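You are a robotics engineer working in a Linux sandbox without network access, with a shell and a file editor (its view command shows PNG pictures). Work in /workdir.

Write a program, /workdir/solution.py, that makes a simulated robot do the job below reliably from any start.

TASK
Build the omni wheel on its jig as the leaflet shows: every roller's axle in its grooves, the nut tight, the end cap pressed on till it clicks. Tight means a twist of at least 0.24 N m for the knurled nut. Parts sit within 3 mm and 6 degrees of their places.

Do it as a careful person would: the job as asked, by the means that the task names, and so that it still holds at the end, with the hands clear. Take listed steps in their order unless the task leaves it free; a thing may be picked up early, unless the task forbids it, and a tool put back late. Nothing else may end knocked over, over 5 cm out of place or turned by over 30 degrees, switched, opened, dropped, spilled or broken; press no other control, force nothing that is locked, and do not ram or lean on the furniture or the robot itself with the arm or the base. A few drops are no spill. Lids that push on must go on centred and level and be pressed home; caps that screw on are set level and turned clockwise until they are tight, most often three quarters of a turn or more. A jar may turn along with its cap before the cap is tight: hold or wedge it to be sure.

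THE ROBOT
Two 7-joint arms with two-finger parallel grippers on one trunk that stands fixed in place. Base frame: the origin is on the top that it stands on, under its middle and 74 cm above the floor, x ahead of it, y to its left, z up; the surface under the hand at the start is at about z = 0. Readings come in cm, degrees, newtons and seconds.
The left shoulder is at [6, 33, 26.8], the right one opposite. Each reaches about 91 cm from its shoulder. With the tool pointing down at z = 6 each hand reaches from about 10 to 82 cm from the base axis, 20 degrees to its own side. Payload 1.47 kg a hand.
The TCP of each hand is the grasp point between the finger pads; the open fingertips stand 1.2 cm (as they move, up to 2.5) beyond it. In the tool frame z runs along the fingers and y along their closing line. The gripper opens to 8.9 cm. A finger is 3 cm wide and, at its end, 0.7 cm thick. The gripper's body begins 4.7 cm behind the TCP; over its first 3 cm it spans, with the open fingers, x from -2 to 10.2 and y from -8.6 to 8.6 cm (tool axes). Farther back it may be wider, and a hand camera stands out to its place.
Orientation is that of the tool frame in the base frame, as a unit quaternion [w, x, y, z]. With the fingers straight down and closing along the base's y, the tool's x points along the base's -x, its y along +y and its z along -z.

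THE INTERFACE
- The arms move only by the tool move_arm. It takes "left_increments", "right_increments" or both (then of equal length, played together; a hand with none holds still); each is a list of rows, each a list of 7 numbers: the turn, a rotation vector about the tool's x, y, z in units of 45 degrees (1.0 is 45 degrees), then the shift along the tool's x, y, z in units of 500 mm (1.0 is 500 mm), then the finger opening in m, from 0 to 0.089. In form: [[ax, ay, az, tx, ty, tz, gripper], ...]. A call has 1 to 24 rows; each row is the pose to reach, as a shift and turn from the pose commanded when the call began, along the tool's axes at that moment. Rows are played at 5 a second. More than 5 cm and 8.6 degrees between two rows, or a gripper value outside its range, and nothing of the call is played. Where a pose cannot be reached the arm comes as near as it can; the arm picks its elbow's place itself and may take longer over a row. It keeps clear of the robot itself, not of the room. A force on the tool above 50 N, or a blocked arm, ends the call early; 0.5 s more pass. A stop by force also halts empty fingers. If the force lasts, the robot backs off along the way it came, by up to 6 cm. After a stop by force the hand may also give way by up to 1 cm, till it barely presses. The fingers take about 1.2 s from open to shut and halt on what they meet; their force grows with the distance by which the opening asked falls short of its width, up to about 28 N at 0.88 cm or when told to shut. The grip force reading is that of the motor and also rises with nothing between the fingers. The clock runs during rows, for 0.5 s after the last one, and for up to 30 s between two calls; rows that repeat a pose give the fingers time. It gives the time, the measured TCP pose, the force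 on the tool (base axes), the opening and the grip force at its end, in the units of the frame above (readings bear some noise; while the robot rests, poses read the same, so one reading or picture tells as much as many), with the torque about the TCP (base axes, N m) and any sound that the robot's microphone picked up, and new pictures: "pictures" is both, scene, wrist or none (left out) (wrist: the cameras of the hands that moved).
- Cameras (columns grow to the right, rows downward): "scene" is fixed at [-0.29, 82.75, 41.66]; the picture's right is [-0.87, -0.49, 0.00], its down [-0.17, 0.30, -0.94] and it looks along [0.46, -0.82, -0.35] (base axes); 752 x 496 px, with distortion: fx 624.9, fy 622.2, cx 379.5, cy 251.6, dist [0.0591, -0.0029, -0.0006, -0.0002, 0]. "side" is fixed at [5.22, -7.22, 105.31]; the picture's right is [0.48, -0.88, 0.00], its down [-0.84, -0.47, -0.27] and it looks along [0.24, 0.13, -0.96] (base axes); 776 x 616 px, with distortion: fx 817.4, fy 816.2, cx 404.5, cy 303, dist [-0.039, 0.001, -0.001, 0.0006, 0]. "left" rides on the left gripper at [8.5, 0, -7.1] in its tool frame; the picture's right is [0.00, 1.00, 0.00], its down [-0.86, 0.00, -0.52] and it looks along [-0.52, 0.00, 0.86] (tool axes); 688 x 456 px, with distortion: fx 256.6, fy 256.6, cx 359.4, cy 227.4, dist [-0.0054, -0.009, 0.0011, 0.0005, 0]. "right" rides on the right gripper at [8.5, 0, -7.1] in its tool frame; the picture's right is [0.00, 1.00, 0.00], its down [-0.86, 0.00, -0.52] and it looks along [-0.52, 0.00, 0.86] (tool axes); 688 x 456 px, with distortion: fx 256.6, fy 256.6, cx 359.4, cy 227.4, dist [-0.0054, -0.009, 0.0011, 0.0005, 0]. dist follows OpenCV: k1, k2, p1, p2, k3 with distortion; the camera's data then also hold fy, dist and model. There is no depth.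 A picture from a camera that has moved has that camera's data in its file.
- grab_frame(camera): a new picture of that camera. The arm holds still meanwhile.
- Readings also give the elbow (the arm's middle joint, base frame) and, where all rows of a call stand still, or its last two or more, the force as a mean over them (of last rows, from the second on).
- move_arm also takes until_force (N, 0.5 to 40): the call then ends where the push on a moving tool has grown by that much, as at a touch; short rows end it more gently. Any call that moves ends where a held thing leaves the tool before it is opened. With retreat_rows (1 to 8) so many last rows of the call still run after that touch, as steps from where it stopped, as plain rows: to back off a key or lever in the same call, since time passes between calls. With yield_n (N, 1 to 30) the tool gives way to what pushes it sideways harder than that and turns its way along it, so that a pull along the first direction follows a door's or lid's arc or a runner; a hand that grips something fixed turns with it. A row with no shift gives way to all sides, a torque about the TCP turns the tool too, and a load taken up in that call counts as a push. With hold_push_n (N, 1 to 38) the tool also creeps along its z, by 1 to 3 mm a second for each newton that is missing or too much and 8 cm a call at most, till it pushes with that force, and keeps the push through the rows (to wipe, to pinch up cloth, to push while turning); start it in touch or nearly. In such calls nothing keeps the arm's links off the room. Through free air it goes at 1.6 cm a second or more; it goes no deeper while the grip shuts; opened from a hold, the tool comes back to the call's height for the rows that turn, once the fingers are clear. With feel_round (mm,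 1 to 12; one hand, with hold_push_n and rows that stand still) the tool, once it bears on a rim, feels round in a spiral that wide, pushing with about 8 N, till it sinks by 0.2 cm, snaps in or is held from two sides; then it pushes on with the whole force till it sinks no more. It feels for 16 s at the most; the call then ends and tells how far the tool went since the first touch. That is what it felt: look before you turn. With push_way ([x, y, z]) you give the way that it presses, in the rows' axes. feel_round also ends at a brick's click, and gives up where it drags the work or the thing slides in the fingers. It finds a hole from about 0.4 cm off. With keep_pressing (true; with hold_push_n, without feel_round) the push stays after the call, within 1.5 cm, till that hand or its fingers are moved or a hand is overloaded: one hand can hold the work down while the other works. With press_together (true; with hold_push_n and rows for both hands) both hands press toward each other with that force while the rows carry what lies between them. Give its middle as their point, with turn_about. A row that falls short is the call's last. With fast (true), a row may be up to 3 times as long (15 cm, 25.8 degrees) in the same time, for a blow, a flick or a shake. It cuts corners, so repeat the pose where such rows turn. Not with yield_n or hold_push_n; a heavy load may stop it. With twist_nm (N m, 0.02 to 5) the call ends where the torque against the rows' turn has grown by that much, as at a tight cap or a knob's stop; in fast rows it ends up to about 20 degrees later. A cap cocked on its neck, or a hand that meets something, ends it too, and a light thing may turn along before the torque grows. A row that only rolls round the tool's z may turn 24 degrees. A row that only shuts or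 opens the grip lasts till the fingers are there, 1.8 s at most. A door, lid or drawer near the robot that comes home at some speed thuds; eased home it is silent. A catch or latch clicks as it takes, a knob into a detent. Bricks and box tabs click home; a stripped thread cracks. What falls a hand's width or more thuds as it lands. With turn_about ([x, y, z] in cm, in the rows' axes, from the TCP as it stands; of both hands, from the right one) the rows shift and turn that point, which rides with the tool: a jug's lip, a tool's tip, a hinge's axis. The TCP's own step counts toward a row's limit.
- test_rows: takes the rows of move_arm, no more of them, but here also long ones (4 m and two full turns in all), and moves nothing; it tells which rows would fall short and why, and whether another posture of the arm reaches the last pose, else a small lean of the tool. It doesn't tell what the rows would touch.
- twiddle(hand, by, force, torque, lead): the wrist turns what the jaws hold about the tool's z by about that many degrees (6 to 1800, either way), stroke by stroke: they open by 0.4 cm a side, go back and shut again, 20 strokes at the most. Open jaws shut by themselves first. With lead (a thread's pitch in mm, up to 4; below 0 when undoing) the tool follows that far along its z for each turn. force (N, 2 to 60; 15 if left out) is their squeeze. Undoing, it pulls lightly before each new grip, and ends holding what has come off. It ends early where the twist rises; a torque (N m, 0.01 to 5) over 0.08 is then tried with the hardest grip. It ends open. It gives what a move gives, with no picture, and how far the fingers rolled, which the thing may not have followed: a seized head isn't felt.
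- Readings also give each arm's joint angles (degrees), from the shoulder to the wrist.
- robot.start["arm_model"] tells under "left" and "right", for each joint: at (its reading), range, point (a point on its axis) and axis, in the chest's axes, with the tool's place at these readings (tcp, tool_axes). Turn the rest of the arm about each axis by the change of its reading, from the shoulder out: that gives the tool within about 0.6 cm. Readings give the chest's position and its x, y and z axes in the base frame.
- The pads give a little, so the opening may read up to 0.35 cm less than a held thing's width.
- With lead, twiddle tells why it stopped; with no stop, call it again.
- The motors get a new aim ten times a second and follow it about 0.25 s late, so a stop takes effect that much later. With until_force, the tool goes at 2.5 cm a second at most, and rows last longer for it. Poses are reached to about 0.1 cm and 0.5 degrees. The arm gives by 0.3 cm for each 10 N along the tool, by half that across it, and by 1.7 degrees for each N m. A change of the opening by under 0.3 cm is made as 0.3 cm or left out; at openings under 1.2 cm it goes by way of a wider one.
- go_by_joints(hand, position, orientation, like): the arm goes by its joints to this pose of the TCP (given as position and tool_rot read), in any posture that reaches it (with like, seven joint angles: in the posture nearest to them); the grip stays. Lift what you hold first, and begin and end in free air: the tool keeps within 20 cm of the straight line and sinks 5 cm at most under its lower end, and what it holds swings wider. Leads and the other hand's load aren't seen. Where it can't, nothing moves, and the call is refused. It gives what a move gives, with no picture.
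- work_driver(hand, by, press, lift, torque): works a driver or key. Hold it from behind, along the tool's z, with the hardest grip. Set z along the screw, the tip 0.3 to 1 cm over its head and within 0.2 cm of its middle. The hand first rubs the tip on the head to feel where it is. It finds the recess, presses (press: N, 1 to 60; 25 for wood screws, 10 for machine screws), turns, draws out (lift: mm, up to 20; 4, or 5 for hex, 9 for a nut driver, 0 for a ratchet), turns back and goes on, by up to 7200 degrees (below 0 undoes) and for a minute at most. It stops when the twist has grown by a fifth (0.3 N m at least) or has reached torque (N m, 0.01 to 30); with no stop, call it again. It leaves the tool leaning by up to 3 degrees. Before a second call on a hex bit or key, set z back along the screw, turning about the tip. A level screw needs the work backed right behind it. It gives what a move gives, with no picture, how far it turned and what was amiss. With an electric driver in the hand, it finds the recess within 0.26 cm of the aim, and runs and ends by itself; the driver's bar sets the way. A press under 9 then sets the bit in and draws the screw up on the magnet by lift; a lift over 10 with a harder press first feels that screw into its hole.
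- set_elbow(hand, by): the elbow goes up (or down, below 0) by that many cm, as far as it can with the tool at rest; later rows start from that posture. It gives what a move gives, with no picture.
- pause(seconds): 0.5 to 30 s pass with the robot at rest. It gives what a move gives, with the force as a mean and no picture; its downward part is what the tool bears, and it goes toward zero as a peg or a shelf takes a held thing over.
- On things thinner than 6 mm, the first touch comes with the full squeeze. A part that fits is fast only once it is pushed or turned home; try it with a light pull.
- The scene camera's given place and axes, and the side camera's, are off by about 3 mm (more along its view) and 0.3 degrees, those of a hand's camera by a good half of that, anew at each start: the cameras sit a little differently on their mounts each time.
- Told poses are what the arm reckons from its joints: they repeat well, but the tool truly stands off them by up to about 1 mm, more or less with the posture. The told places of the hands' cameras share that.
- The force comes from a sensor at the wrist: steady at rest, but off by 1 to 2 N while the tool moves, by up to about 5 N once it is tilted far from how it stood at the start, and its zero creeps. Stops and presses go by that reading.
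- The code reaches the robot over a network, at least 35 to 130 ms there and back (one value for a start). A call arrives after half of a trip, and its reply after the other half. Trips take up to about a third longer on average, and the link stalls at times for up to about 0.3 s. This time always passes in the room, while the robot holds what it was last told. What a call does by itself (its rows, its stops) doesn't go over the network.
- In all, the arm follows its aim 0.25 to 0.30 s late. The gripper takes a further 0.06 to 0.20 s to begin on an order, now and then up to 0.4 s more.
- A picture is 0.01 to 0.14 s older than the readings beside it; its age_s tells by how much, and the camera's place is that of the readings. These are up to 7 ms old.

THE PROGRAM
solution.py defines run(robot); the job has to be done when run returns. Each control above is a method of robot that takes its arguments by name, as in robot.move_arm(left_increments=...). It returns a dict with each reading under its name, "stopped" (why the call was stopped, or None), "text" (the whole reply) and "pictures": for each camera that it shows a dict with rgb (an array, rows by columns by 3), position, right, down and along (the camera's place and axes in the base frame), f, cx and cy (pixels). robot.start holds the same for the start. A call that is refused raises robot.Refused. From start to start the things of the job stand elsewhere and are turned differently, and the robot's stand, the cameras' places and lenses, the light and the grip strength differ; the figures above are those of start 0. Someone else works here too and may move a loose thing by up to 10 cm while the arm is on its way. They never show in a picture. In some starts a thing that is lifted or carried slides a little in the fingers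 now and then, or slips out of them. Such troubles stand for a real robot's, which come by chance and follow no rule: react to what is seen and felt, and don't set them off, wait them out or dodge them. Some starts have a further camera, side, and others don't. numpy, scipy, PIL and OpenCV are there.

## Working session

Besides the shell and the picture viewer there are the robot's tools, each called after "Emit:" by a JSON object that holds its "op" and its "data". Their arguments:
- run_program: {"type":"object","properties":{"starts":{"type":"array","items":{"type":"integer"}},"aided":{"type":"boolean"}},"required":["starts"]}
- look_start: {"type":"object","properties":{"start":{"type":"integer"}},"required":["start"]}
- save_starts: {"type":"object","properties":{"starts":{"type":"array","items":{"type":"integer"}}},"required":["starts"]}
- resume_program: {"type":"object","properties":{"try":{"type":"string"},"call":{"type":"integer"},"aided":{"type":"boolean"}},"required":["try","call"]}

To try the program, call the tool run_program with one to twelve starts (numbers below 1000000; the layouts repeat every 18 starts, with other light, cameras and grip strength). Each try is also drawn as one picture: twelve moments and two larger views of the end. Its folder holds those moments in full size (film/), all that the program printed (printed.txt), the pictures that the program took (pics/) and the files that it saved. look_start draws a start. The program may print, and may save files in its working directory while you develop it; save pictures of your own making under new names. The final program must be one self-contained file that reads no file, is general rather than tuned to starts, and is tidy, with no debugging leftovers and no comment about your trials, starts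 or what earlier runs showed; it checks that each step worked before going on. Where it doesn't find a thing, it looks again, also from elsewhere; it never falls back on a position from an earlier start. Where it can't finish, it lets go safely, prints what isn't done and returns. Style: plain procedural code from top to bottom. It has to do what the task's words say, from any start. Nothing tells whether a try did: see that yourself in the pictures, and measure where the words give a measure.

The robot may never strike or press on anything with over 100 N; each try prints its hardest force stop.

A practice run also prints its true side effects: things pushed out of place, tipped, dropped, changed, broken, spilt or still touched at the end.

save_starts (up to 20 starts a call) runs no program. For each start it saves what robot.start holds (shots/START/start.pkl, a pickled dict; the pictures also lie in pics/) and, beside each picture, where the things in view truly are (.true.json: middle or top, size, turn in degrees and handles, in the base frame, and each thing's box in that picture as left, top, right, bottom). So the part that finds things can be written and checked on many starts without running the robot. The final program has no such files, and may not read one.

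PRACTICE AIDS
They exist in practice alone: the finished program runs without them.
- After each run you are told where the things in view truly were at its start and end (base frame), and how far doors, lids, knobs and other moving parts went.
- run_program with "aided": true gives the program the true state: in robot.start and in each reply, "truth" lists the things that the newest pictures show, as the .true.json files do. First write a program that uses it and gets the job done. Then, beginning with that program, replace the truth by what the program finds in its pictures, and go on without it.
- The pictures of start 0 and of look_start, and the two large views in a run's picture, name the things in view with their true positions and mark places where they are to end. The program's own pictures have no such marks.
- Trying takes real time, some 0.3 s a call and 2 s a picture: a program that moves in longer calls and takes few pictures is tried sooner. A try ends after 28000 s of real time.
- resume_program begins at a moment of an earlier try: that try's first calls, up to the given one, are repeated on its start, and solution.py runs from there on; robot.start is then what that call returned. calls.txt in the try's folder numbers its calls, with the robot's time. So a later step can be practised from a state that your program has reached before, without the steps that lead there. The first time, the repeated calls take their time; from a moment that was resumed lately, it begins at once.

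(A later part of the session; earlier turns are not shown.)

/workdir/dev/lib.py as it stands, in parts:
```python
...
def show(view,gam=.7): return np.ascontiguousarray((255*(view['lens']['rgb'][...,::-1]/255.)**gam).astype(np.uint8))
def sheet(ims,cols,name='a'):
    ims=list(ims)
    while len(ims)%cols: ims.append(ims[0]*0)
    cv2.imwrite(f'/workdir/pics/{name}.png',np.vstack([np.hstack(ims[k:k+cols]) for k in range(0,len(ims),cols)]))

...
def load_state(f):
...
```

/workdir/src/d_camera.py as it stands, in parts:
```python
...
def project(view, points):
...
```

```bash
cd /workdir && cat src/h_place.py src/i_finish.py src/z_run.py dev/hooks.py dev/lib.py dev/ev.py dev/cat.py dev/build.sh
```

```text
# ---------------------------------------------------------------- building in

STUD_TOP = 11.85
# Height of each part when built in, height above that at which it first meets the wheel, and at which it is let go.
STACK = {"hub": (2.8, 1.35, 0), "inner spider": (3.38, 5.31, 1.3), "middle spider": (5.03, 3.66, 0),
         "outer spider": (7.95, 0.74, 0), "washer": (8.83, 3.02, 0.4), "nut": (9.23, 2.62, 2.0), "cap": (10.65, 1.2, 0),
         "roller": (None, 1.15, 0)}


def seat(kind, slot):
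    """Where a part belongs, from the jig and the parts built in so far."""
    if kind == "roller":
        spider_kind, turn, axle = ("inner spider", 0, 1.41) if slot < 4 else ("middle spider", 45, 2.68)
        return built(spider_kind)[0]["pose"] @ pose(yaw=turn + 90 * slot) @ pose([SEAT, 0, axle], 90)
    under = [thing for thing in built() if thing["kind"] in ("jig", "hub") or "spider" in thing["kind"]]
    return pose([*under[0]["pose"][:2, 3], STACK[kind][0]], yaw_of(under[-1]["pose"]))


def check_wheel(view, kind):
    """Measures where the wheel stands as seen from this posture of the arm."""
    before = built()[0]["pose"]  # dbg
    fit([built()], [view], [0.1, 0.1, 0.02, 0, 0, 0.2], THINGS, error=0.2)
    log("  wheel", step_between(before, built()[0]["pose"]), [round(float(agreement(t, [view], THINGS)), 2) for t in built() if t["kind"] != "roller"])  # dbg
    if kind == "roller":
        spider_now = [thing for thing in built() if "spider" in thing["kind"]][-1]
        before = spider_now["pose"]  # dbg
        fit([[spider_now]], [view], [0.05, 0.05, 0.02, 0, 0, 1], THINGS, error=0.15)
        log("  spider", step_between(before, spider_now["pose"]))  # dbg


def downward(hand):
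    return (tool(hand)[:3, :3].T @ [0, 0, -1]).tolist()


def push(hand, force=6):
    move(hand, None, rest=7, hold_push_n=force, push_way=downward(hand))


def wiggle(hand):
    """Turns and shifts the held part a very little to and fro while it presses down."""
    axes, rows = tool(hand)[:3, :3], []
    for phase in np.radians(np.arange(0, 1080, 45)):
        size = min(1, phase / 3, (6 * np.pi - 0.78 - phase) / 3)
        turn, shift = [0, 0, 1.6 * size * math.sin(phase * 2 / 3)], 0.1 * size * np.array([math.cos(phase), math.sin(phase), 0])
        rows.append([*(turn @ axes / 45), *(shift @ axes / 50), NOW[hand]["opening"] / 100])
    call("move_arm", **{hand + "_increments": np.array(rows).tolist()}, hold_push_n=5, push_way=downward(hand))


def feel(hand):
    move(hand, None, rest=3, hold_push_n=8, feel_round=3, push_way=downward(hand))


def lower_in(hand, entry, bottom, margin):
    """Lowers the held part past the height at which it meets the wheel to the bottom, working it past what it catches on."""
    def height():
        return (tool(hand) @ NOW[hand]["held"])[2, 3]

    remedies = [push, wiggle, feel, push, wiggle, feel]
    for _ in range(12):
        slow = height() > entry - 0.3 or height() < bottom + 1.5
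        goal = bottom - 0.15 if height() < bottom + 1.8 else entry - 0.6 if slow else bottom + 1.2
        stopped = move(hand, raised(tool(hand), goal - height()), step=0.08 if slow else 0.25, until_force=4 if slow else 6)
        log("  lowered to %.2f" % (height() - bottom), bool(stopped), forces(hand))  # dbg
        if stopped and height() > bottom + margin and holds(hand):
            view = look(hand)
            check_grip(hand, view)
            draw("caught", [NOW[hand]["thing"]] + built(), [view])  # dbg
        if height() < bottom + margin or not holds(hand) or (stopped and not remedies):
            break
        if stopped:
            name = remedies[0].__name__  # dbg
            remedies.pop(0)(hand)
            log("  %s to %.2f" % (name, height() - bottom), forces(hand))  # dbg
    return holds(hand) and height() < bottom + margin


def turn_in_seat(hand, thing, held, slot):
    """How a part held thus is best turned in its seat, or None if the hand can't put it in."""
    kind = thing["kind"]
    cost, gap, turn = best_turn(hand, thing, held, seat(kind, slot), (24, 32) if slot < 4 else (14, 22), STACK[kind][2])
    log("  turn in seat", hand, kind, slot, "cost %.0f gap %.2f" % (cost, gap))  # dbg
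    upright = -held[2, 2] > 0.99 if kind != "roller" else abs(held[1, 0]) < 0.5 and gap > -0.05
    return turn if cost < 200 and upright else None


def line_up(hand, slot):
    """Brings the held part just over its seat, correcting by sight on the way. Gives its turn in the seat, or None."""
    thing = NOW[hand]["thing"]
    kind = thing["kind"]
    bottom, entry, _ = STACK[kind]

    def aim(height):
        return raised(seat(kind, slot) @ turn @ inv(NOW[hand]["held"]), height)

    turn = turn_in_seat(hand, thing, NOW[hand]["held"], slot)
    if turn is None or not travel(hand, aim(0)):
        return None
    clear = entry + 3.5 if kind in ("roller", "hub") else STUD_TOP + 1.5 - bottom
    for height in (clear, entry + 0.6):
        if not holds(hand) or move(hand, aim(height), step=2 if height == clear else 0.5, until_force=8):
            return None
        view = look(hand)
        merit = check_grip(hand, view)
        check_wheel(view, kind)
        draw("insert", [thing] + built(), [view])  # dbg
        if merit < SURE:
            return None
        move(hand, aim(height))
    settle(hand, aim(entry + 0.3))
    log("  miss", step_between(tool(hand), aim(entry + 0.3)))  # dbg
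    return turn


def check_seat(hand, thing):
    """Looks whether a part that has been let go lies in its seat; if not, it counts as loose where it is seen."""
    views, target = [look(hand)] + side_look(hand), thing["pose"]
    fit([built()], views, [0.1, 0.1, 0.05, 0, 0, 0.2], THINGS, error=0.2)
    axes = pose(yaw=yaw_of(target))[:3, :3]
    fit([[thing]], views, [0.2, 0.2, 0.3, 0 if thing["kind"] == "roller" else 2, 2, 3], THINGS, axes, 0.3)
    miss, merit = step_between(target, thing["pose"], axes), agreement(thing, views, THINGS)
    log("  placed", miss, "merit %.2f" % merit, versus(thing))  # dbg
    draw("placed", [thing] + built(), views)  # dbg
    if merit < SURE:
        find_again(thing)
    elif abs(miss[:3]).max() < 0.27 and abs(miss[3:5]).max() < 3:
        thing.update(built=True, pose=nudged(target, miss * [0, 0, 0, 0, 0, 1], axes))
        forget(thing)
        THINGS.append(thing)
    return bool(thing.get("built"))


def build_in(hand, slot):
    """Puts the held part into the wheel and tells whether it is in."""
    thing = NOW[hand]["thing"]
    kind = thing["kind"]
    _, entry, release = STACK[kind]
    for _ in range(3):
        turn = line_up(hand, slot)
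        if turn is None:
            break
        if kind in ("nut", "cap"):
            checkpoint("over_" + kind)  # dbg
            return screw_on(hand) if kind == "nut" else press_on(hand)
        target = seat(kind, slot) @ turn
        if lower_in(hand, target[2, 3] + entry, target[2, 3] + release, 0.5 if kind == "hub" else 0.24):
            thing["pose"] = target
            let_go(hand)
            return check_seat(hand, thing)
        lift(hand)
    lift(hand)
    if holds(hand):
        set_down(hand)
    else:
        NOW[hand]["thing"] = None
        find_again(thing)
    return False


def screw_on(hand):
    raise SystemExit


def press_on(hand):
    raise SystemExit


# ---------------------------------------------------------------- the job

ORDER = [("hub", 0), ("inner spider", 0), *[("roller", k) for k in range(4)], ("middle spider", 0),
         *[("roller", k) for k in range(4, 8)], ("outer spider", 0), ("washer", 0), ("nut", 0), ("cap", 0)]


def in_the_way(thing):
    """Whether a loose part would lie under the wheel, or so near to it that it could hardly be gripped."""
    wheel = finished_wheel()
    if thing["kind"] == "hub" or apart(thing, wheel) > 17:
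        return False
    if norm(skin(thing)[:, :2] - wheel["pose"][:2, 3], axis=1).min() < 6.7:
        return True
    fixed = [t for t in THINGS if t["kind"] not in GRIPS]
    with_wheel, without = [min([way[0] for way in grasps(thing, things)], default=200) for things in (fixed + [wheel], fixed)]
    log("in the way?", thing["kind"], describe(thing), round(with_wheel), round(without))  # dbg
    return with_wheel > without + 20


def take_one(things, handicap):
    """Picks up whichever of the things is easiest to get at. Gives the hand that has it, or None."""
    plans = []
    for thing in sorted(things, key=lambda t: apart(t, built()[0]) + 50 * t.get("hard", 0)):
        plans.append((plan_grasp(thing, handicap), thing))
        thing["hard"] = plans[-1][0][0] > 35
        if not thing["hard"]:
            break
    plan, thing = min(plans, key=lambda option: option[0][0])
    return plan[1] if plan[1] and pick(thing, plan) else None


def clear_the_jig():
    for _ in range(12):
        for thing in loose():
            if "in the way" not in thing:
                thing["in the way"] = in_the_way(thing)
        things = [thing for thing in loose() if thing["in the way"]]
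        if not things:
            break
        hand = take_one(things, dict.fromkeys(HANDS, 0))
        if hand:
            NOW[hand]["thing"]["in the way"] = False
            set_down(hand)
        checkpoint("aside")  # dbg


def do_step(kind, slot):
    closed, height, beyond, yaws = GRIPS[kind]
    plain = inv(pose([0, 0, height], yaws[0]) @ DOWN @ pose([0, 0, beyond - fingertip(closed)]))
    handicap = {hand: 2 * REGRIP * (turn_in_seat(hand, {"kind": kind}, plain, slot) is None) for hand in HANDS}
    for _ in range(8):
        checkpoint("step%d" % len(built()))  # dbg
        if loose(kind) or search(kind):
            hand = take_one(loose(kind), handicap)
            if hand and build_in(hand, slot):
                return True
    return False


def run(robot):
    NOW.update(robot=robot, reply=robot.start)
    if not restore():
        for hand in HANDS:
            NOW[hand] = {"opening": 8.9, "offset": np.zeros(3), "thing": None}
        load_arms(robot.start)
        load_cameras(robot.start)
        survey()
        log([(t["kind"], describe(t)) for t in THINGS])  # dbg
        checkpoint("surveyed")  # dbg
    if len(built()) == 1:
        clear_the_jig()
    try:
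        for kind, slot in ORDER[len(built()) - 1:]:
            if not do_step(kind, slot):
                print("failed at", kind)
                return
    except SystemExit:
        print("reached the nut")
# ---- dev hooks
import pickle, time, os
np.set_printoptions(precision=2, suppress=True, linewidth=220)
_LOG = open("log.txt", "w")
_N = [0]
_TRUTH = [[]]
_T0 = time.time()
_NAMES = {'drive hub': 'hub', 'clamp washer': 'washer', 'knurled nut': 'nut', 'end cap': 'cap', 'roller holder': 'tray', 'washer rest': 'rest'}
_MID = {'hub': 4.53, 'inner spider': .825, 'middle spider': 1.46, 'outer spider': .44, 'washer': .2, 'nut': .7, 'cap': .8, 'roller': 0}
def log(*a):
    print("[%d t%.0f r%.0f]" % (_N[0], NOW["reply"].get("clock", 0), time.time() - _T0), *a, file=_LOG, flush=True)
def describe(t):
    T = t["pose"]
    return "(%.2f %.2f %.2f y%.1f t%.1f)" % (*T[:3, 3], yaw_of(T), math.degrees(math.asin(np.clip(T[2, 0], -1, 1))) if t["kind"] == "roller" else math.degrees(math.acos(min(1, T[2, 2]))))
def versus(t):
    ts = [u for u in _TRUTH[0] if _NAMES.get(u["name"], u["name"]) == t["kind"]]
    if not ts: return ""
    c = put(t["pose"], [0, 0, _MID[t["kind"]]])
    u = min(ts, key=lambda u: norm(c - u["centre"]))
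    return "| true-est %s dyaw %.1f tilt %s" % (u["centre"] - c, (u["yaw"] - yaw_of(t["pose"]) + 45) % 90 - 45, u.get("tilt"))
def forces(h):
    return "F %s M %s w %.2f" % (NOW["reply"][h + "_force"], NOW["reply"][h + "_wrist_torque"], width(h))
def draw(name, things, views):
    ims = []
    for v in views:
        pts = [project(v, put(t["pose"], visible_edges(t, v, THINGS)[0])) for t in things]
        al = np.vstack(pts + [np.zeros((0, 2))])
        if not len(al): al = np.array([[0, 0], [688, 456.]])
        lo, hi = al.min(0), al.max(0); mid = (lo + hi) / 2; s = 600 / max(130, max(hi - lo) + 30)
        A = np.array([[s, 0, 300 - s * mid[0]], [0, s, 300 - s * mid[1]]])
        im = cv2.warpAffine((255 * (v["lens"]["rgb"][..., ::-1] / 255.) ** .65).astype(np.uint8), A, (600, 600), flags=cv2.INTER_CUBIC)
        for k, P in enumerate(pts):
            for p in P: cv2.circle(im, tuple(np.round((p * s + A[:, 2]) * 8).astype(int)), 7, (0, 255, 0) if k == 0 else (0, 255, 255), -1, 16, 3)
        cv2.putText(im, "%d %s" % (_N[0], name), (5, 20), 0, .6, (0, 0, 255), 2)
        ims.append(im)
    for k, im in enumerate(ims): cv2.imwrite("d%03d_%s%d.jpg" % (_N[0], name, k), im)
    pickle.dump({"views": [{k: v[k] for k in ("hand", "tool", "opening", "lens")} for v in views], "things": things, "state": _state(), "truth": _TRUTH[0]}, open("d%03d_%s.pkl" % (_N[0], name), "wb"))
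def _state():
    return {"NOW": {k: v for k, v in NOW.items() if k not in ("robot", "reply")}, "reply": {k: v for k, v in NOW["reply"].items() if k != "pictures"}, "ARM": ARM, "MOUNT": MOUNT, "ROOM": ROOM, "THINGS": THINGS, "N": _N[0]}
def checkpoint(name):
    log("checkpoint", name)
    pickle.dump(_state(), open("c%03d.pkl" % _N[0], "wb"))
def restore():
    if not RESUME: return False
    s = pickle.load(open(RESUME, "rb"))
    NOW.update(s["NOW"]); ARM.update(s["ARM"]); MOUNT.update(s["MOUNT"]); ROOM.update(s["ROOM"]); THINGS[:] = s["THINGS"]; _N[0] = s["N"]
    NOW["reply"] = s["reply"]
    return True
def _extra(r):
    return " | ".join(l for l in r["text"].splitlines() if not l.startswith(("clock", "left_", "right_", "chest", "left joints", "right joints", "head pan")))
_call = call
def call(name, **a):
    try:
        r = _call(name, **a)
    except NOW["robot"].Refused as e:
        _N[0] += REFUSED_COUNTS
        log("      REFUSED", name, str(e)[:200])
        raise
    _N[0] += 1
    ex = _extra(r)
    if ex or r["stopped"]:
        log("      %s stopped=%s | %s" % (name, r["stopped"], ex[:500]))
    return r
REFUSED_COUNTS = 0
def look(hand):
    r = NOW["robot"].grab_frame(camera=hand)
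    _N[0] += 1
    _TRUTH[0] = r.get("truth", [])
    return make_view(hand, r["pictures"][hand])
import pickle,glob,sys,time,os
for f in sorted(glob.glob('/workdir/src/*.py')): exec(open(f).read())
np.set_printoptions(precision=2,suppress=True,linewidth=200)
NAMES={'drive hub':'hub','clamp washer':'washer','knurled nut':'nut','end cap':'cap','roller holder':'tray','washer rest':'rest'}
def truth_thing(t):
    k=NAMES.get(t['name'],t['name']);c=np.array(t['centre'],float)
    if k=='roller': return {'kind':k,'pose':pose(c,t['yaw']+90),'tilt':t.get('tilt')}
    c[2]=1.0 if k=='washer' else 0
    return {'kind':k,'pose':pose(c,t['yaw'])}
def load_survey(f):
    d=pickle.load(open(f,'rb'))
    NOW.update(reply=d['start'],left={'opening':8.9,'offset':np.zeros(3)},right={'opening':8.9,'offset':np.zeros(3)});load_arms(d['start']);load_cameras(d['start'])
    views=[];truth={}
    for v in d['views']:
        NOW['reply']=v['reply'];views.append(make_view(v['hand'],v['pic']))
        for t in v['truth']: truth[(t['name'],tuple(t['centre']))]=truth_thing(t)
    return views,list(truth.values())
SURVEYS=sorted(glob.glob('/workdir/runs/00[678]_*/survey.pkl'))
def show(view,gam=.7): return np.ascontiguousarray((255*(view['lens']['rgb'][...,::-1]/255.)**gam).astype(np.uint8))
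def sheet(ims,cols,name='a'):
    ims=list(ims)
    while len(ims)%cols: ims.append(ims[0]*0)
    cv2.imwrite(f'/workdir/pics/{name}.png',np.vstack([np.hstack(ims[k:k+cols]) for k in range(0,len(ims),cols)]))

def log(*a): print(*a)
def describe(t):
    T = t["pose"]
    return "(%.2f %.2f %.2f y%.1f t%.1f)" % (*T[:3, 3], yaw_of(T), math.degrees(math.asin(np.clip(T[2, 0], -1, 1))) if t["kind"] == "roller" else math.degrees(math.acos(min(1, T[2, 2]))))
def versus(t): return ""
def draw(*a): pass
def checkpoint(*a): pass
def load_state(f):
    d=pickle.load(open(f if f.startswith('/') else '/workdir/runs/'+f,'rb')); s=d.get('state',d)
    NOW.update(s["NOW"]); ARM.update(s["ARM"]); MOUNT.update(s["MOUNT"]); ROOM.update(s["ROOM"]); THINGS[:] = s["THINGS"]; NOW['reply']=s['reply']
    views=[]
    for v in d.get('views',[]):
        image = cv2.GaussianBlur(v['lens']["rgb"].astype(np.float32) / 255, (0, 0), 0.7)
        views.append({**v,'image':image,'gradients':gradients(image),'colours':colour_maps(v['hand'],image)})
    return views,d.get('things'),d.get('truth')
import sys,re,glob
# ev.py run [from to] : notable events, or everything in a range of calls
def short(l):
    l=re.sub(r'^\[(\d+) t\d+ r\d+\]\s+',r'\1 ',l.rstrip()).replace('array','').replace('np.float64','')
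    l=re.sub(r'stopped=(.*?) \| \1',r'stopped=\1',l)
    l=l.replace("the force on the tool changed by as much as was asked; the commanded pose now lies on the row's line, as far along as the tool got","FORCE")
    return re.sub(r'\s+',' ',l).replace('[ ','[').replace(' ]',']')[:W]
W=190
for d in sorted(glob.glob('/workdir/runs/'+sys.argv[1])):
    print('==',d.split('/')[-1])
    seen={}
    for l in open(d+'/log.txt'):
        m=re.match(r'\[(\d+) ',l)
        if not m: continue
        n=int(m.group(1))
        if len(sys.argv)>2:
            if int(sys.argv[2])<=n<=int(sys.argv[3]) and not re.search(r'checkpoint|stopped in row \d+ \(\w+ hand\): the force on the tool changed by as much as was asked(?!.*heard)',l): print(short(l))
            continue
        note=re.search(r'LOST|REFUSED|park:|travel:|heard|out of reach|left the|blocked|above 50|(wiggle|feel) to|NOTE',l)
        mm=re.search(r'merit (-?[\d.]+)',l)
        if mm and 'detect' not in l and float(mm.group(1))<0.48: note=True
        v=re.search(r'  (grip|placed|set down) \[([^\]]*)\]',l)
        if v:
            a=[abs(float(x)) for x in v.group(2).split()]
            if max(a[:3])>0.26 or max(a[3:])>3.5: note=True
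        if note:
            key=re.sub(r'[-\d. ]+','',short(l))[:22]
            seen[key]=seen.get(key,0)+1
            if seen[key]<=(1 if re.search('REFUSED|park|travel',l) else 3): print(short(l))
    print('   repeats:',{k:v for k,v in seen.items() if v>3 or (v>1 and re.search('REFUSED|park|travel',k))})
import sys,glob,cv2,numpy as np
# cat.py size cols files... -> pics/a.png
size,cols=int(sys.argv[1]),int(sys.argv[2])
fs=[f for p in sys.argv[3:] for f in sorted(glob.glob('/workdir/runs/'+p))]
ims=[cv2.imread(f) for f in fs]
ims=[cv2.resize(i,(size,int(size*ims[0].shape[0]/ims[0].shape[1])),interpolation=cv2.INTER_AREA) for i in ims]
while len(ims)%cols: ims.append(ims[0]*0)
cv2.imwrite('/workdir/pics/a.png',np.vstack([np.hstack(ims[k:k+cols]) for k in range(0,len(ims),cols)]))
print([f.split('/')[-1] for f in fs])
#!/bin/bash
# build.sh [resume.pkl] [extra.py]
cd /workdir
cat src/*.py dev/hooks.py > solution.py
if [ -n "$1" ]; then echo "RESUME = '/workdir/$1'" >> solution.py; else echo "RESUME = None" >> solution.py; fi
if [ -n "$2" ]; then cat $2 >> solution.py; fi
python3 -m py_compile solution.py && wc -l solution.py
```

```bash
cd /workdir && ls runs && python3 dev/ev.py '011_start7' && python3 dev/ev.py 011_start11 && python3 dev/ev.py 011_start16
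```

```text
002_start2
003_start2
004_start2
005_start13
006_start18
006_start19
006_start20
007_start21
007_start22
007_start23
007_start24
007_start25
007_start26
007_start27
007_start28
008_start29
008_start30
008_start31
008_start32
008_start33
008_start34
008_start35
009_start0
010_start0
010_start13
010_start8
011_start0
011_start11
011_start13
011_start16
011_start7
011_start8
== 011_start7
102 pick (22.32 10.59 1.53 y-4.0 t18.5) -> (22.31 10.53 1.44 y-1.2 t21.6) merit 0.28 | true-est [-0.01 -0.43 0.26] dyaw 5.2 tilt 35
102 LOST roller (22.31 10.53 1.44 y-1.2 t21.6)
165 wiggle to 1.54 F [0.7, 1.4, 3.4] M [0.04, 0.04, -0.02] w 2.19
168 feel to 0.09 F [-0.1, 0.6, 0.0] M [-0.02, 0.11, -0.01] w 2.19
367 wiggle to 0.05 F [-3.0, -0.4, -0.1] M [0.06, 0.05, 0.03] w 4.80
440 placed [-0.27 -0.02 0.03 -0. 2.99 1.15] merit 0.56 | true-est [-0.08 -0.09 0.01] dyaw 2.0 tilt 43
   repeats: {}
== 011_start11
66 grip [0.07 0.02 -0.17 -0.43 1.89 0.02] merit 0.45 158 | true-est [-0.02 0. -0.1] dyaw -0.1 tilt 0
75 grip [0.02 0. 0. -0.02 0.2 0.16] merit 0.43 158 | true-est [-0.14 -0.05 -0.1] dyaw 0.2 tilt 3
279 travel: detour right [48.6 -8.7 18. 130.7 3.4 57.8 109.2]
284 move_arm stopped=None | right hand out of reach, approached as far as the arm can: row 2 (row 2: the arm would meet the other arm; short by 0.9 cm and 0.0 degrees)
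345 placed [-0.19 0.02 -0.08 0. 4.36 -0.68] merit 0.52 | true-est [-0.07 -0.02 0.11] dyaw -0.7 tilt 14
   repeats: {}
== 011_start16
108 move_arm stopped=stopped in row 3 (left hand): the held thing left the tool; the commanded pose is now the measured one
122 pick (36.84 12.77 0.00 y6.6 t0.0) -> (36.77 12.78 0.00 y5.2 t0.0) merit 0.25 | true-est [0.23 0.12 -0.03] dyaw -0.2 tilt 0
122 LOST hub (36.77 12.78 0.00 y5.2 t0.0)
161 wiggle to 0.67 F [-5.5, 1.6, 3.5] M [0.02, 0.18, 0.07] w 2.19
164 feel to 0.44 F [-0.7, 0.5, 0.6] M [0.0, -0.04, 0.07] w 2.19
239 pick (38.52 0.27 1.26 y76.2 t0.6) -> (38.73 0.34 1.25 y71.2 t0.7) merit 0.44 | true-est [-0.13 0.06 0.15] dyaw 4.8 tilt 0
250 grip [-0.4 -0.02 0.74 -0.12 -25.05 -0.84] merit 0.37 78 | true-est [0.19 0.39 0.72] dyaw 18.9 tilt 32
254 grip [-0.67 -0.05 0.44 0. -2.23 -0.97] merit 0.43 78 | true-est [0.49 -0.15 0.63] dyaw 3.7 tilt 1
256 set down [-0.02 -0.01 -0.53 -0.23 0.05 0.17] F [0.2, 0.4, -0.2] M [-0.05, 0.03, 0.01] w 2.75
266 pick (38.00 1.00 1.39 y180.0 t0.0) -> (38.01 1.18 1.14 y177.8 t-6.3) merit 0.27 | true-est [0.39 -0.28 0.26] dyaw 6.2 tilt 8
266 LOST roller (38.01 1.18 1.14 y177.8 t-6.3)
294 grip [0.35 0.01 -0.41 0. 6.46 -0.13] merit 0.51 5 | true-est [0.25 -0.04 -0.15] dyaw 3.5 tilt 36
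304 wiggle to 0.75 F [-2.8, 1.6, 4.2] M [-0.04, -0.11, 0.04] w 2.75
307 feel to -0.34 F [-2.0, 0.1, 0.8] M [-0.08, -0.1, 0.06] w 2.75
314 placed [-0.04 -0.03 -0.15 0. 0.19 -0.38] merit 0.25 | true-est [0.22 -0.5 -1.12] dyaw -1.4 tilt 63
314 LOST roller (24.48 5.50 4.62 y-2.6 t-0.2)
350 wiggle to 1.21 F [-0.3, 1.0, 4.3] M [-0.06, -0.06, 0.08] w 2.75
353 feel to -0.01 F [-1.1, 1.1, 0.2] M [-0.05, -0.11, 0.09] w 2.75
360 placed [0.11 -0.03 0. 0. -0.21 2.77] merit 0.27 | true-est [0.19 -0.54 -2.54] dyaw 11.1 tilt 26
360 LOST roller (24.51 5.54 4.74 y-0.1 t0.2)
401 move_arm stopped=None | right hand out of reach, approached as far as the arm can: row 2 (row 2: the arm would meet the other arm; short by 1.4 cm and 0.0 degrees)
   repeats: {'pick(yt)>(yt)merit|tru': 6, 'wiggletoF[,,]M[,,]w': 4, 'grip[]merit|trueest[]d': 7, 'LOSTroller(yt)': 6}
```

```bash
cd /workdir && ls runs/011_start0 | tr '\n' ' '; echo; tail -5 runs/011_start0/calls.txt; grep -n "checkpoint step1[23]" runs/011_start0/log.txt | head; head -c 1500 runs/011_start0/calls.txt
```

```text
c047.pkl c070.pkl c093.pkl c125.pkl c158.pkl c193.pkl c225.pkl c257.pkl c289.pkl c326.pkl c360.pkl c391.pkl c423.pkl c455.pkl c489.pkl c513.pkl c525.pkl c537.pkl c550.pkl c561.pkl c574.pkl c587.pkl calls.txt d054_pick.pkl d054_pick0.jpg d054_pick1.jpg d065_aside.pkl d065_aside0.jpg d078_pick.pkl d078_pick0.jpg d078_pick1.jpg d088_aside.pkl d088_aside0.jpg d100_pick.pkl d100_pick0.jpg d100_pick1.jpg d111_insert.pkl d111_insert0.jpg d114_insert.pkl d114_insert0.jpg d125_placed.pkl d125_placed0.jpg d125_placed1.jpg d129_pick.pkl d129_pick0.jpg d140_insert.pkl d140_insert0.jpg d143_insert.pkl d143_insert0.jpg d149_caught.pkl d149_caught0.jpg d158_placed.pkl d158_placed0.jpg d158_placed1.jpg d165_pick.pkl d165_pick0.jpg d165_pick1.jpg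 d176_insert.pkl d176_insert0.jpg d179_insert.pkl d179_insert0.jpg d185_caught.pkl d185_caught0.jpg d193_placed.pkl d193_placed0.jpg d193_placed1.jpg d200_pick.pkl d200_pick0.jpg d200_pick1.jpg d211_insert.pkl d211_insert0.jpg d214_insert.pkl d214_insert0.jpg d225_placed.pkl d225_placed0.jpg d225_placed1.jpg d232_pick.pkl d232_pick0.jpg d232_pick1.jpg d243_insert.pkl d243_insert0.jpg d246_insert.pkl d246_insert0.jpg d257_placed.pkl d257_placed0.jpg d257_placed1.jpg d264_pick.pkl d264_pick0.jpg d264_pick1.jpg d275_insert.pkl d275_insert0.jpg d278_insert.pkl d278_insert0.jpg d289_placed.pkl d289_placed0.jpg d289_placed1.jpg d293_pick.pkl d293_pick0.jpg d304_insert.pkl d304_insert0.jpg d307_insert.pkl d307_insert0.jpg d313_caught.pkl d313_caught0.jpg d318_caught.pkl d318_caught0.jpg d326_placed.pkl d326_placed0.jpg d326_placed1.jpg d335_pick.pkl d335_pick0.jpg d335_pick1.jpg d346_insert.pkl d346_insert0.jpg d349_insert.pkl d349_insert0.jpg d360_placed.pkl d360_placed0.jpg d360_placed1.jpg d368_pick.pkl d368_pick0.jpg d368_pick1.jpg d377_insert.pkl d377_insert0.jpg d380_insert.pkl d380_insert0.jpg d391_placed.pkl d391_placed0.jpg d391_placed1.jpg d398_pick.pkl d398_pick0.jpg d398_pick1.jpg d409_insert.pkl d409_insert0.jpg d412_insert.pkl d412_insert0.jpg d423_placed.pkl d423_placed0.jpg d423_placed1.jpg d430_pick.pkl d430_pick0.jpg d430_pick1.jpg d441_insert.pkl d441_insert0.jpg d444_insert.pkl d444_insert0.jpg d455_placed.pkl d455_placed0.jpg d455_placed1.jpg d461_pick.pkl d461_pick0.jpg d472_insert.pkl d472_insert0.jpg d475_insert.pkl d475_insert0.jpg d481_caught.pkl d481_caught0.jpg d489_placed.pkl d489_placed0.jpg d489_placed1.jpg d493_pick.pkl d493_pick0.jpg d504_insert.pkl d504_insert0.jpg d508_aside.pkl d508_aside0.jpg d517_pick.pkl d517_pick0.jpg d525_search.pkl d525_search0.jpg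 d525_search1.jpg d525_search2.jpg d528_pick.pkl d528_pick0.jpg d541_pick.pkl d541_pick0.jpg d554_pick.pkl d554_pick0.jpg d565_pick.pkl d565_pick0.jpg d578_pick.pkl d578_pick0.jpg d591_pick.pkl d591_pick0.jpg d600_search.pkl d600_search0.jpg d600_search1.jpg d600_search2.jpg film film.png log.txt pics printed.txt solution.py 
596 889.6 s go_by_joints
597 896.4 s go_by_joints
598 896.5 s grab_frame
599 898.5 s go_by_joints
600 898.5 s grab_frame
241:[455 t675 r603] checkpoint step12
261:[489 t724 r650] checkpoint step13
272:[513 t764 r685] checkpoint step13
277:[525 t788 r702] checkpoint step13
281:[537 t805 r714] checkpoint step13
285:[550 t823 r728] checkpoint step13
289:[561 t839 r738] checkpoint step13
293:[574 t856 r749] checkpoint step13
297:[587 t873 r761] checkpoint step13
1 6.8 s go_by_joints
2 8.5 s go_by_joints
3 8.6 s grab_frame
4 10.7 s go_by_joints
5 10.8 s grab_frame
6 12.7 s go_by_joints
7 12.7 s grab_frame
8 14.9 s go_by_joints
9 21.7 s go_by_joints
10 21.7 s grab_frame
11 23.8 s go_by_joints
12 23.8 s grab_frame
13 31.8 s go_by_joints
14 31.9 s grab_frame
15 39.2 s go_by_joints
16 41.5 s go_by_joints
17 43.2 s move_arm
18 43.3 s grab_frame
19 44.5 s move_arm
20 50.7 s go_by_joints
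21 51.9 s move_arm
22 52.0 s grab_frame
23 53.1 s move_arm
24 55.7 s go_by_joints
25 56.9 s move_arm
26 56.9 s grab_frame
27 58.2 s move_arm
28 61.0 s go_by_joints
29 61.9 s move_arm
30 62.0 s grab_frame
31 65.7 s move_arm
32 68.8 s go_by_joints
33 75.1 s go_by_joints
34 76.1 s move_arm
35 76.2 s grab_frame
36 77.3 s move_arm
37 83.5 s go_by_joints
38 84.5 s move_arm
39 84.5 s grab_frame
40 85.6 s move_arm
41 88.2 s go_by_joints
42 89.4 s move_arm
43 89.4 s grab_frame
44 90.7 s move_arm
45 93.4 s go_by_joints
46 94.4 s move_arm
47 94.5 s grab_frame
48 114.2 s move_arm
49 116.3 s go_by_joints
50 117.7 s move_arm
51 118.9 s move_arm
52 118.9 s grab_frame
53 120.3 s move_arm
54 120.3 s grab_frame
55 121.3 s move_arm
56 123.7 s move_arm
57 124.5 s move_arm
58 125.2 s move_arm
59 126.0 s move_arm
60 127.8 s move_arm
61 129.0 s move_arm
62 130.6 s move_arm
63 132.5 s go_by_joints
64 134.1 s move_arm
65 134.1 s grab_frame
66 136.8 s move_arm
67 139.9 s move_arm
68 141.3 s move_arm
69 142.9 s move_arm
70 144.0 s move_arm
71 145.7 s move_arm
72 152.3 s go_by_joints
7
```

```bash
cd /workdir && python3 dev/ev.py 011_start0 489 520; ls runs/011_start8/*insert.pkl | tail -3; ls runs/011_start13/*insert.pkl | tail -3; grep -n "step13" runs/011_start8/log.txt | head -3;  grep -n "step13" runs/011_start13/log.txt | head -3; ls runs/011_start8/*pick.pkl | tail -9; ls runs/011_start13/*pick.pkl | tail -9
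```

```text
== 011_start0
489 placed [0.05 0. 0.1 0.19 0.06 -0.03] merit 0.79 | true-est [0.02 -0.05 0.01] dyaw -0.3 tilt 0
489 turn in seat left washer 0 cost 12 gap 0.17
489 turn in seat right washer 0 cost 15 gap 0.17
489 plan washer (43.66 19.74 1.00 y-0.0 t0.0) cost 7 left (([-0. , -0. , 2.1]), ([-120., 0., 0.]), 5.4)
493 pick (43.66 19.74 1.00 y-0.0 t0.0) -> (43.61 19.73 1.00 y-0.0 t0.0) merit 0.83 | true-est [-0.01 -0.03 -0.] dyaw -17.0 tilt 0
499 gripped F [-0.3, 0.0, 0.1] M [-0.01, -0.04, 0.0] w 3.69 24.4 [-0.03 -0.04 -0. -0.3 -0.17 0.02]
501 turn in seat left washer 0 cost 12 gap 0.17
504 grip [-0.58 -0.14 -0.08 -0.05 -26.51 -0.13] merit 0.23 78 | true-est [0.57 -0.01 -0.1] dyaw -13.7 tilt 0
504 wheel [-0.01 0.01 0.03 0. 0. 0.01] [0.38, 0.27, 0.01, 0.12, 0.65]
505 spot [26. -9. 0.] cost 1
508 grip [-0.6 0.02 0.4 -0.05 -30.18 -0.14] merit 0.42 78 | true-est [0.49 0.17 0.43] dyaw -12.9 tilt 0
510 set down [-0.02 0.01 0.39 -0.07 0.13 0.] F [-0.2, -0.1, 0.6] M [0.0, 0.02, 0.02] w 3.69
513 plan washer (26.00 -9.00 0.00 y-45.0 t0.0) cost 33 left (([0. , 0. , 2.5]), ([-90., 0., 0.]), 5.4)
517 pick (26.00 -9.00 0.00 y-45.0 t0.0) -> (26.15 -8.99 -0.00 y-45.0 t0.0) merit 0.18 | true-est [0.25 0.19 0.] dyaw -14.0 tilt 0
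517 LOST washer (26.15 -8.99 -0.00 y-45.0 t0.0)
   repeats: {}
runs/011_start8/d514_insert.pkl
runs/011_start8/d517_insert.pkl
runs/011_start8/d544_insert.pkl
runs/011_start13/d455_insert.pkl
runs/011_start13/d545_insert.pkl
runs/011_start13/d569_insert.pkl
375:[528 t803 r674] checkpoint step13
386:[553 t850 r712] checkpoint step13
391:[565 t867 r726] checkpoint step13
333:[469 t704 r613] checkpoint step13
338:[481 t724 r628] checkpoint step13
343:[491 t737 r638] checkpoint step13
runs/011_start8/d503_pick.pkl
runs/011_start8/d533_pick.pkl
runs/011_start8/d558_pick.pkl
runs/011_start8/d568_pick.pkl
runs/011_start8/d581_pick.pkl
runs/011_start8/d594_pick.pkl
runs/011_start8/d607_pick.pkl
runs/011_start8/d617_pick.pkl
runs/011_start8/d627_pick.pkl
runs/011_start13/d441_pick.pkl
runs/011_start13/d474_pick.pkl
runs/011_start13/d484_pick.pkl
runs/011_start13/d494_pick.pkl
runs/011_start13/d504_pick.pkl
runs/011_start13/d514_pick.pkl
runs/011_start13/d524_pick.pkl
runs/011_start13/d534_pick.pkl
runs/011_start13/d558_pick.pkl
```

```bash
cd /workdir && cat > dev/w1.py <<'E'
exec(open('/workdir/dev/lib.py').read())
fs=['011_start0/d493_pick','011_start8/d533_pick','011_start13/d474_pick','011_start0/d517_pick','011_start0/d504_insert','011_start0/d508_aside','011_start8/d544_insert','011_start13/d569_insert']
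ims=[]
for f in fs:
    views,things,truth=load_state(f+'.pkl'); v=views[-1]
    c=[t for t in truth if t['name']=='clamp washer'][0]['centre']
    p=project(v,np.array([c],float))[0]; s=4 if 'pick' not in f else 6
    A=np.array([[s,0,240-s*p[0]],[0,s,200-s*p[1]]],float)
    im=cv2.warpAffine(show(v,.8),A,(480,400),flags=cv2.INTER_CUBIC)
    ims.append(im)
sheet(ims,4)
E
python3 dev/w1.py
```

```text
(no output)
```

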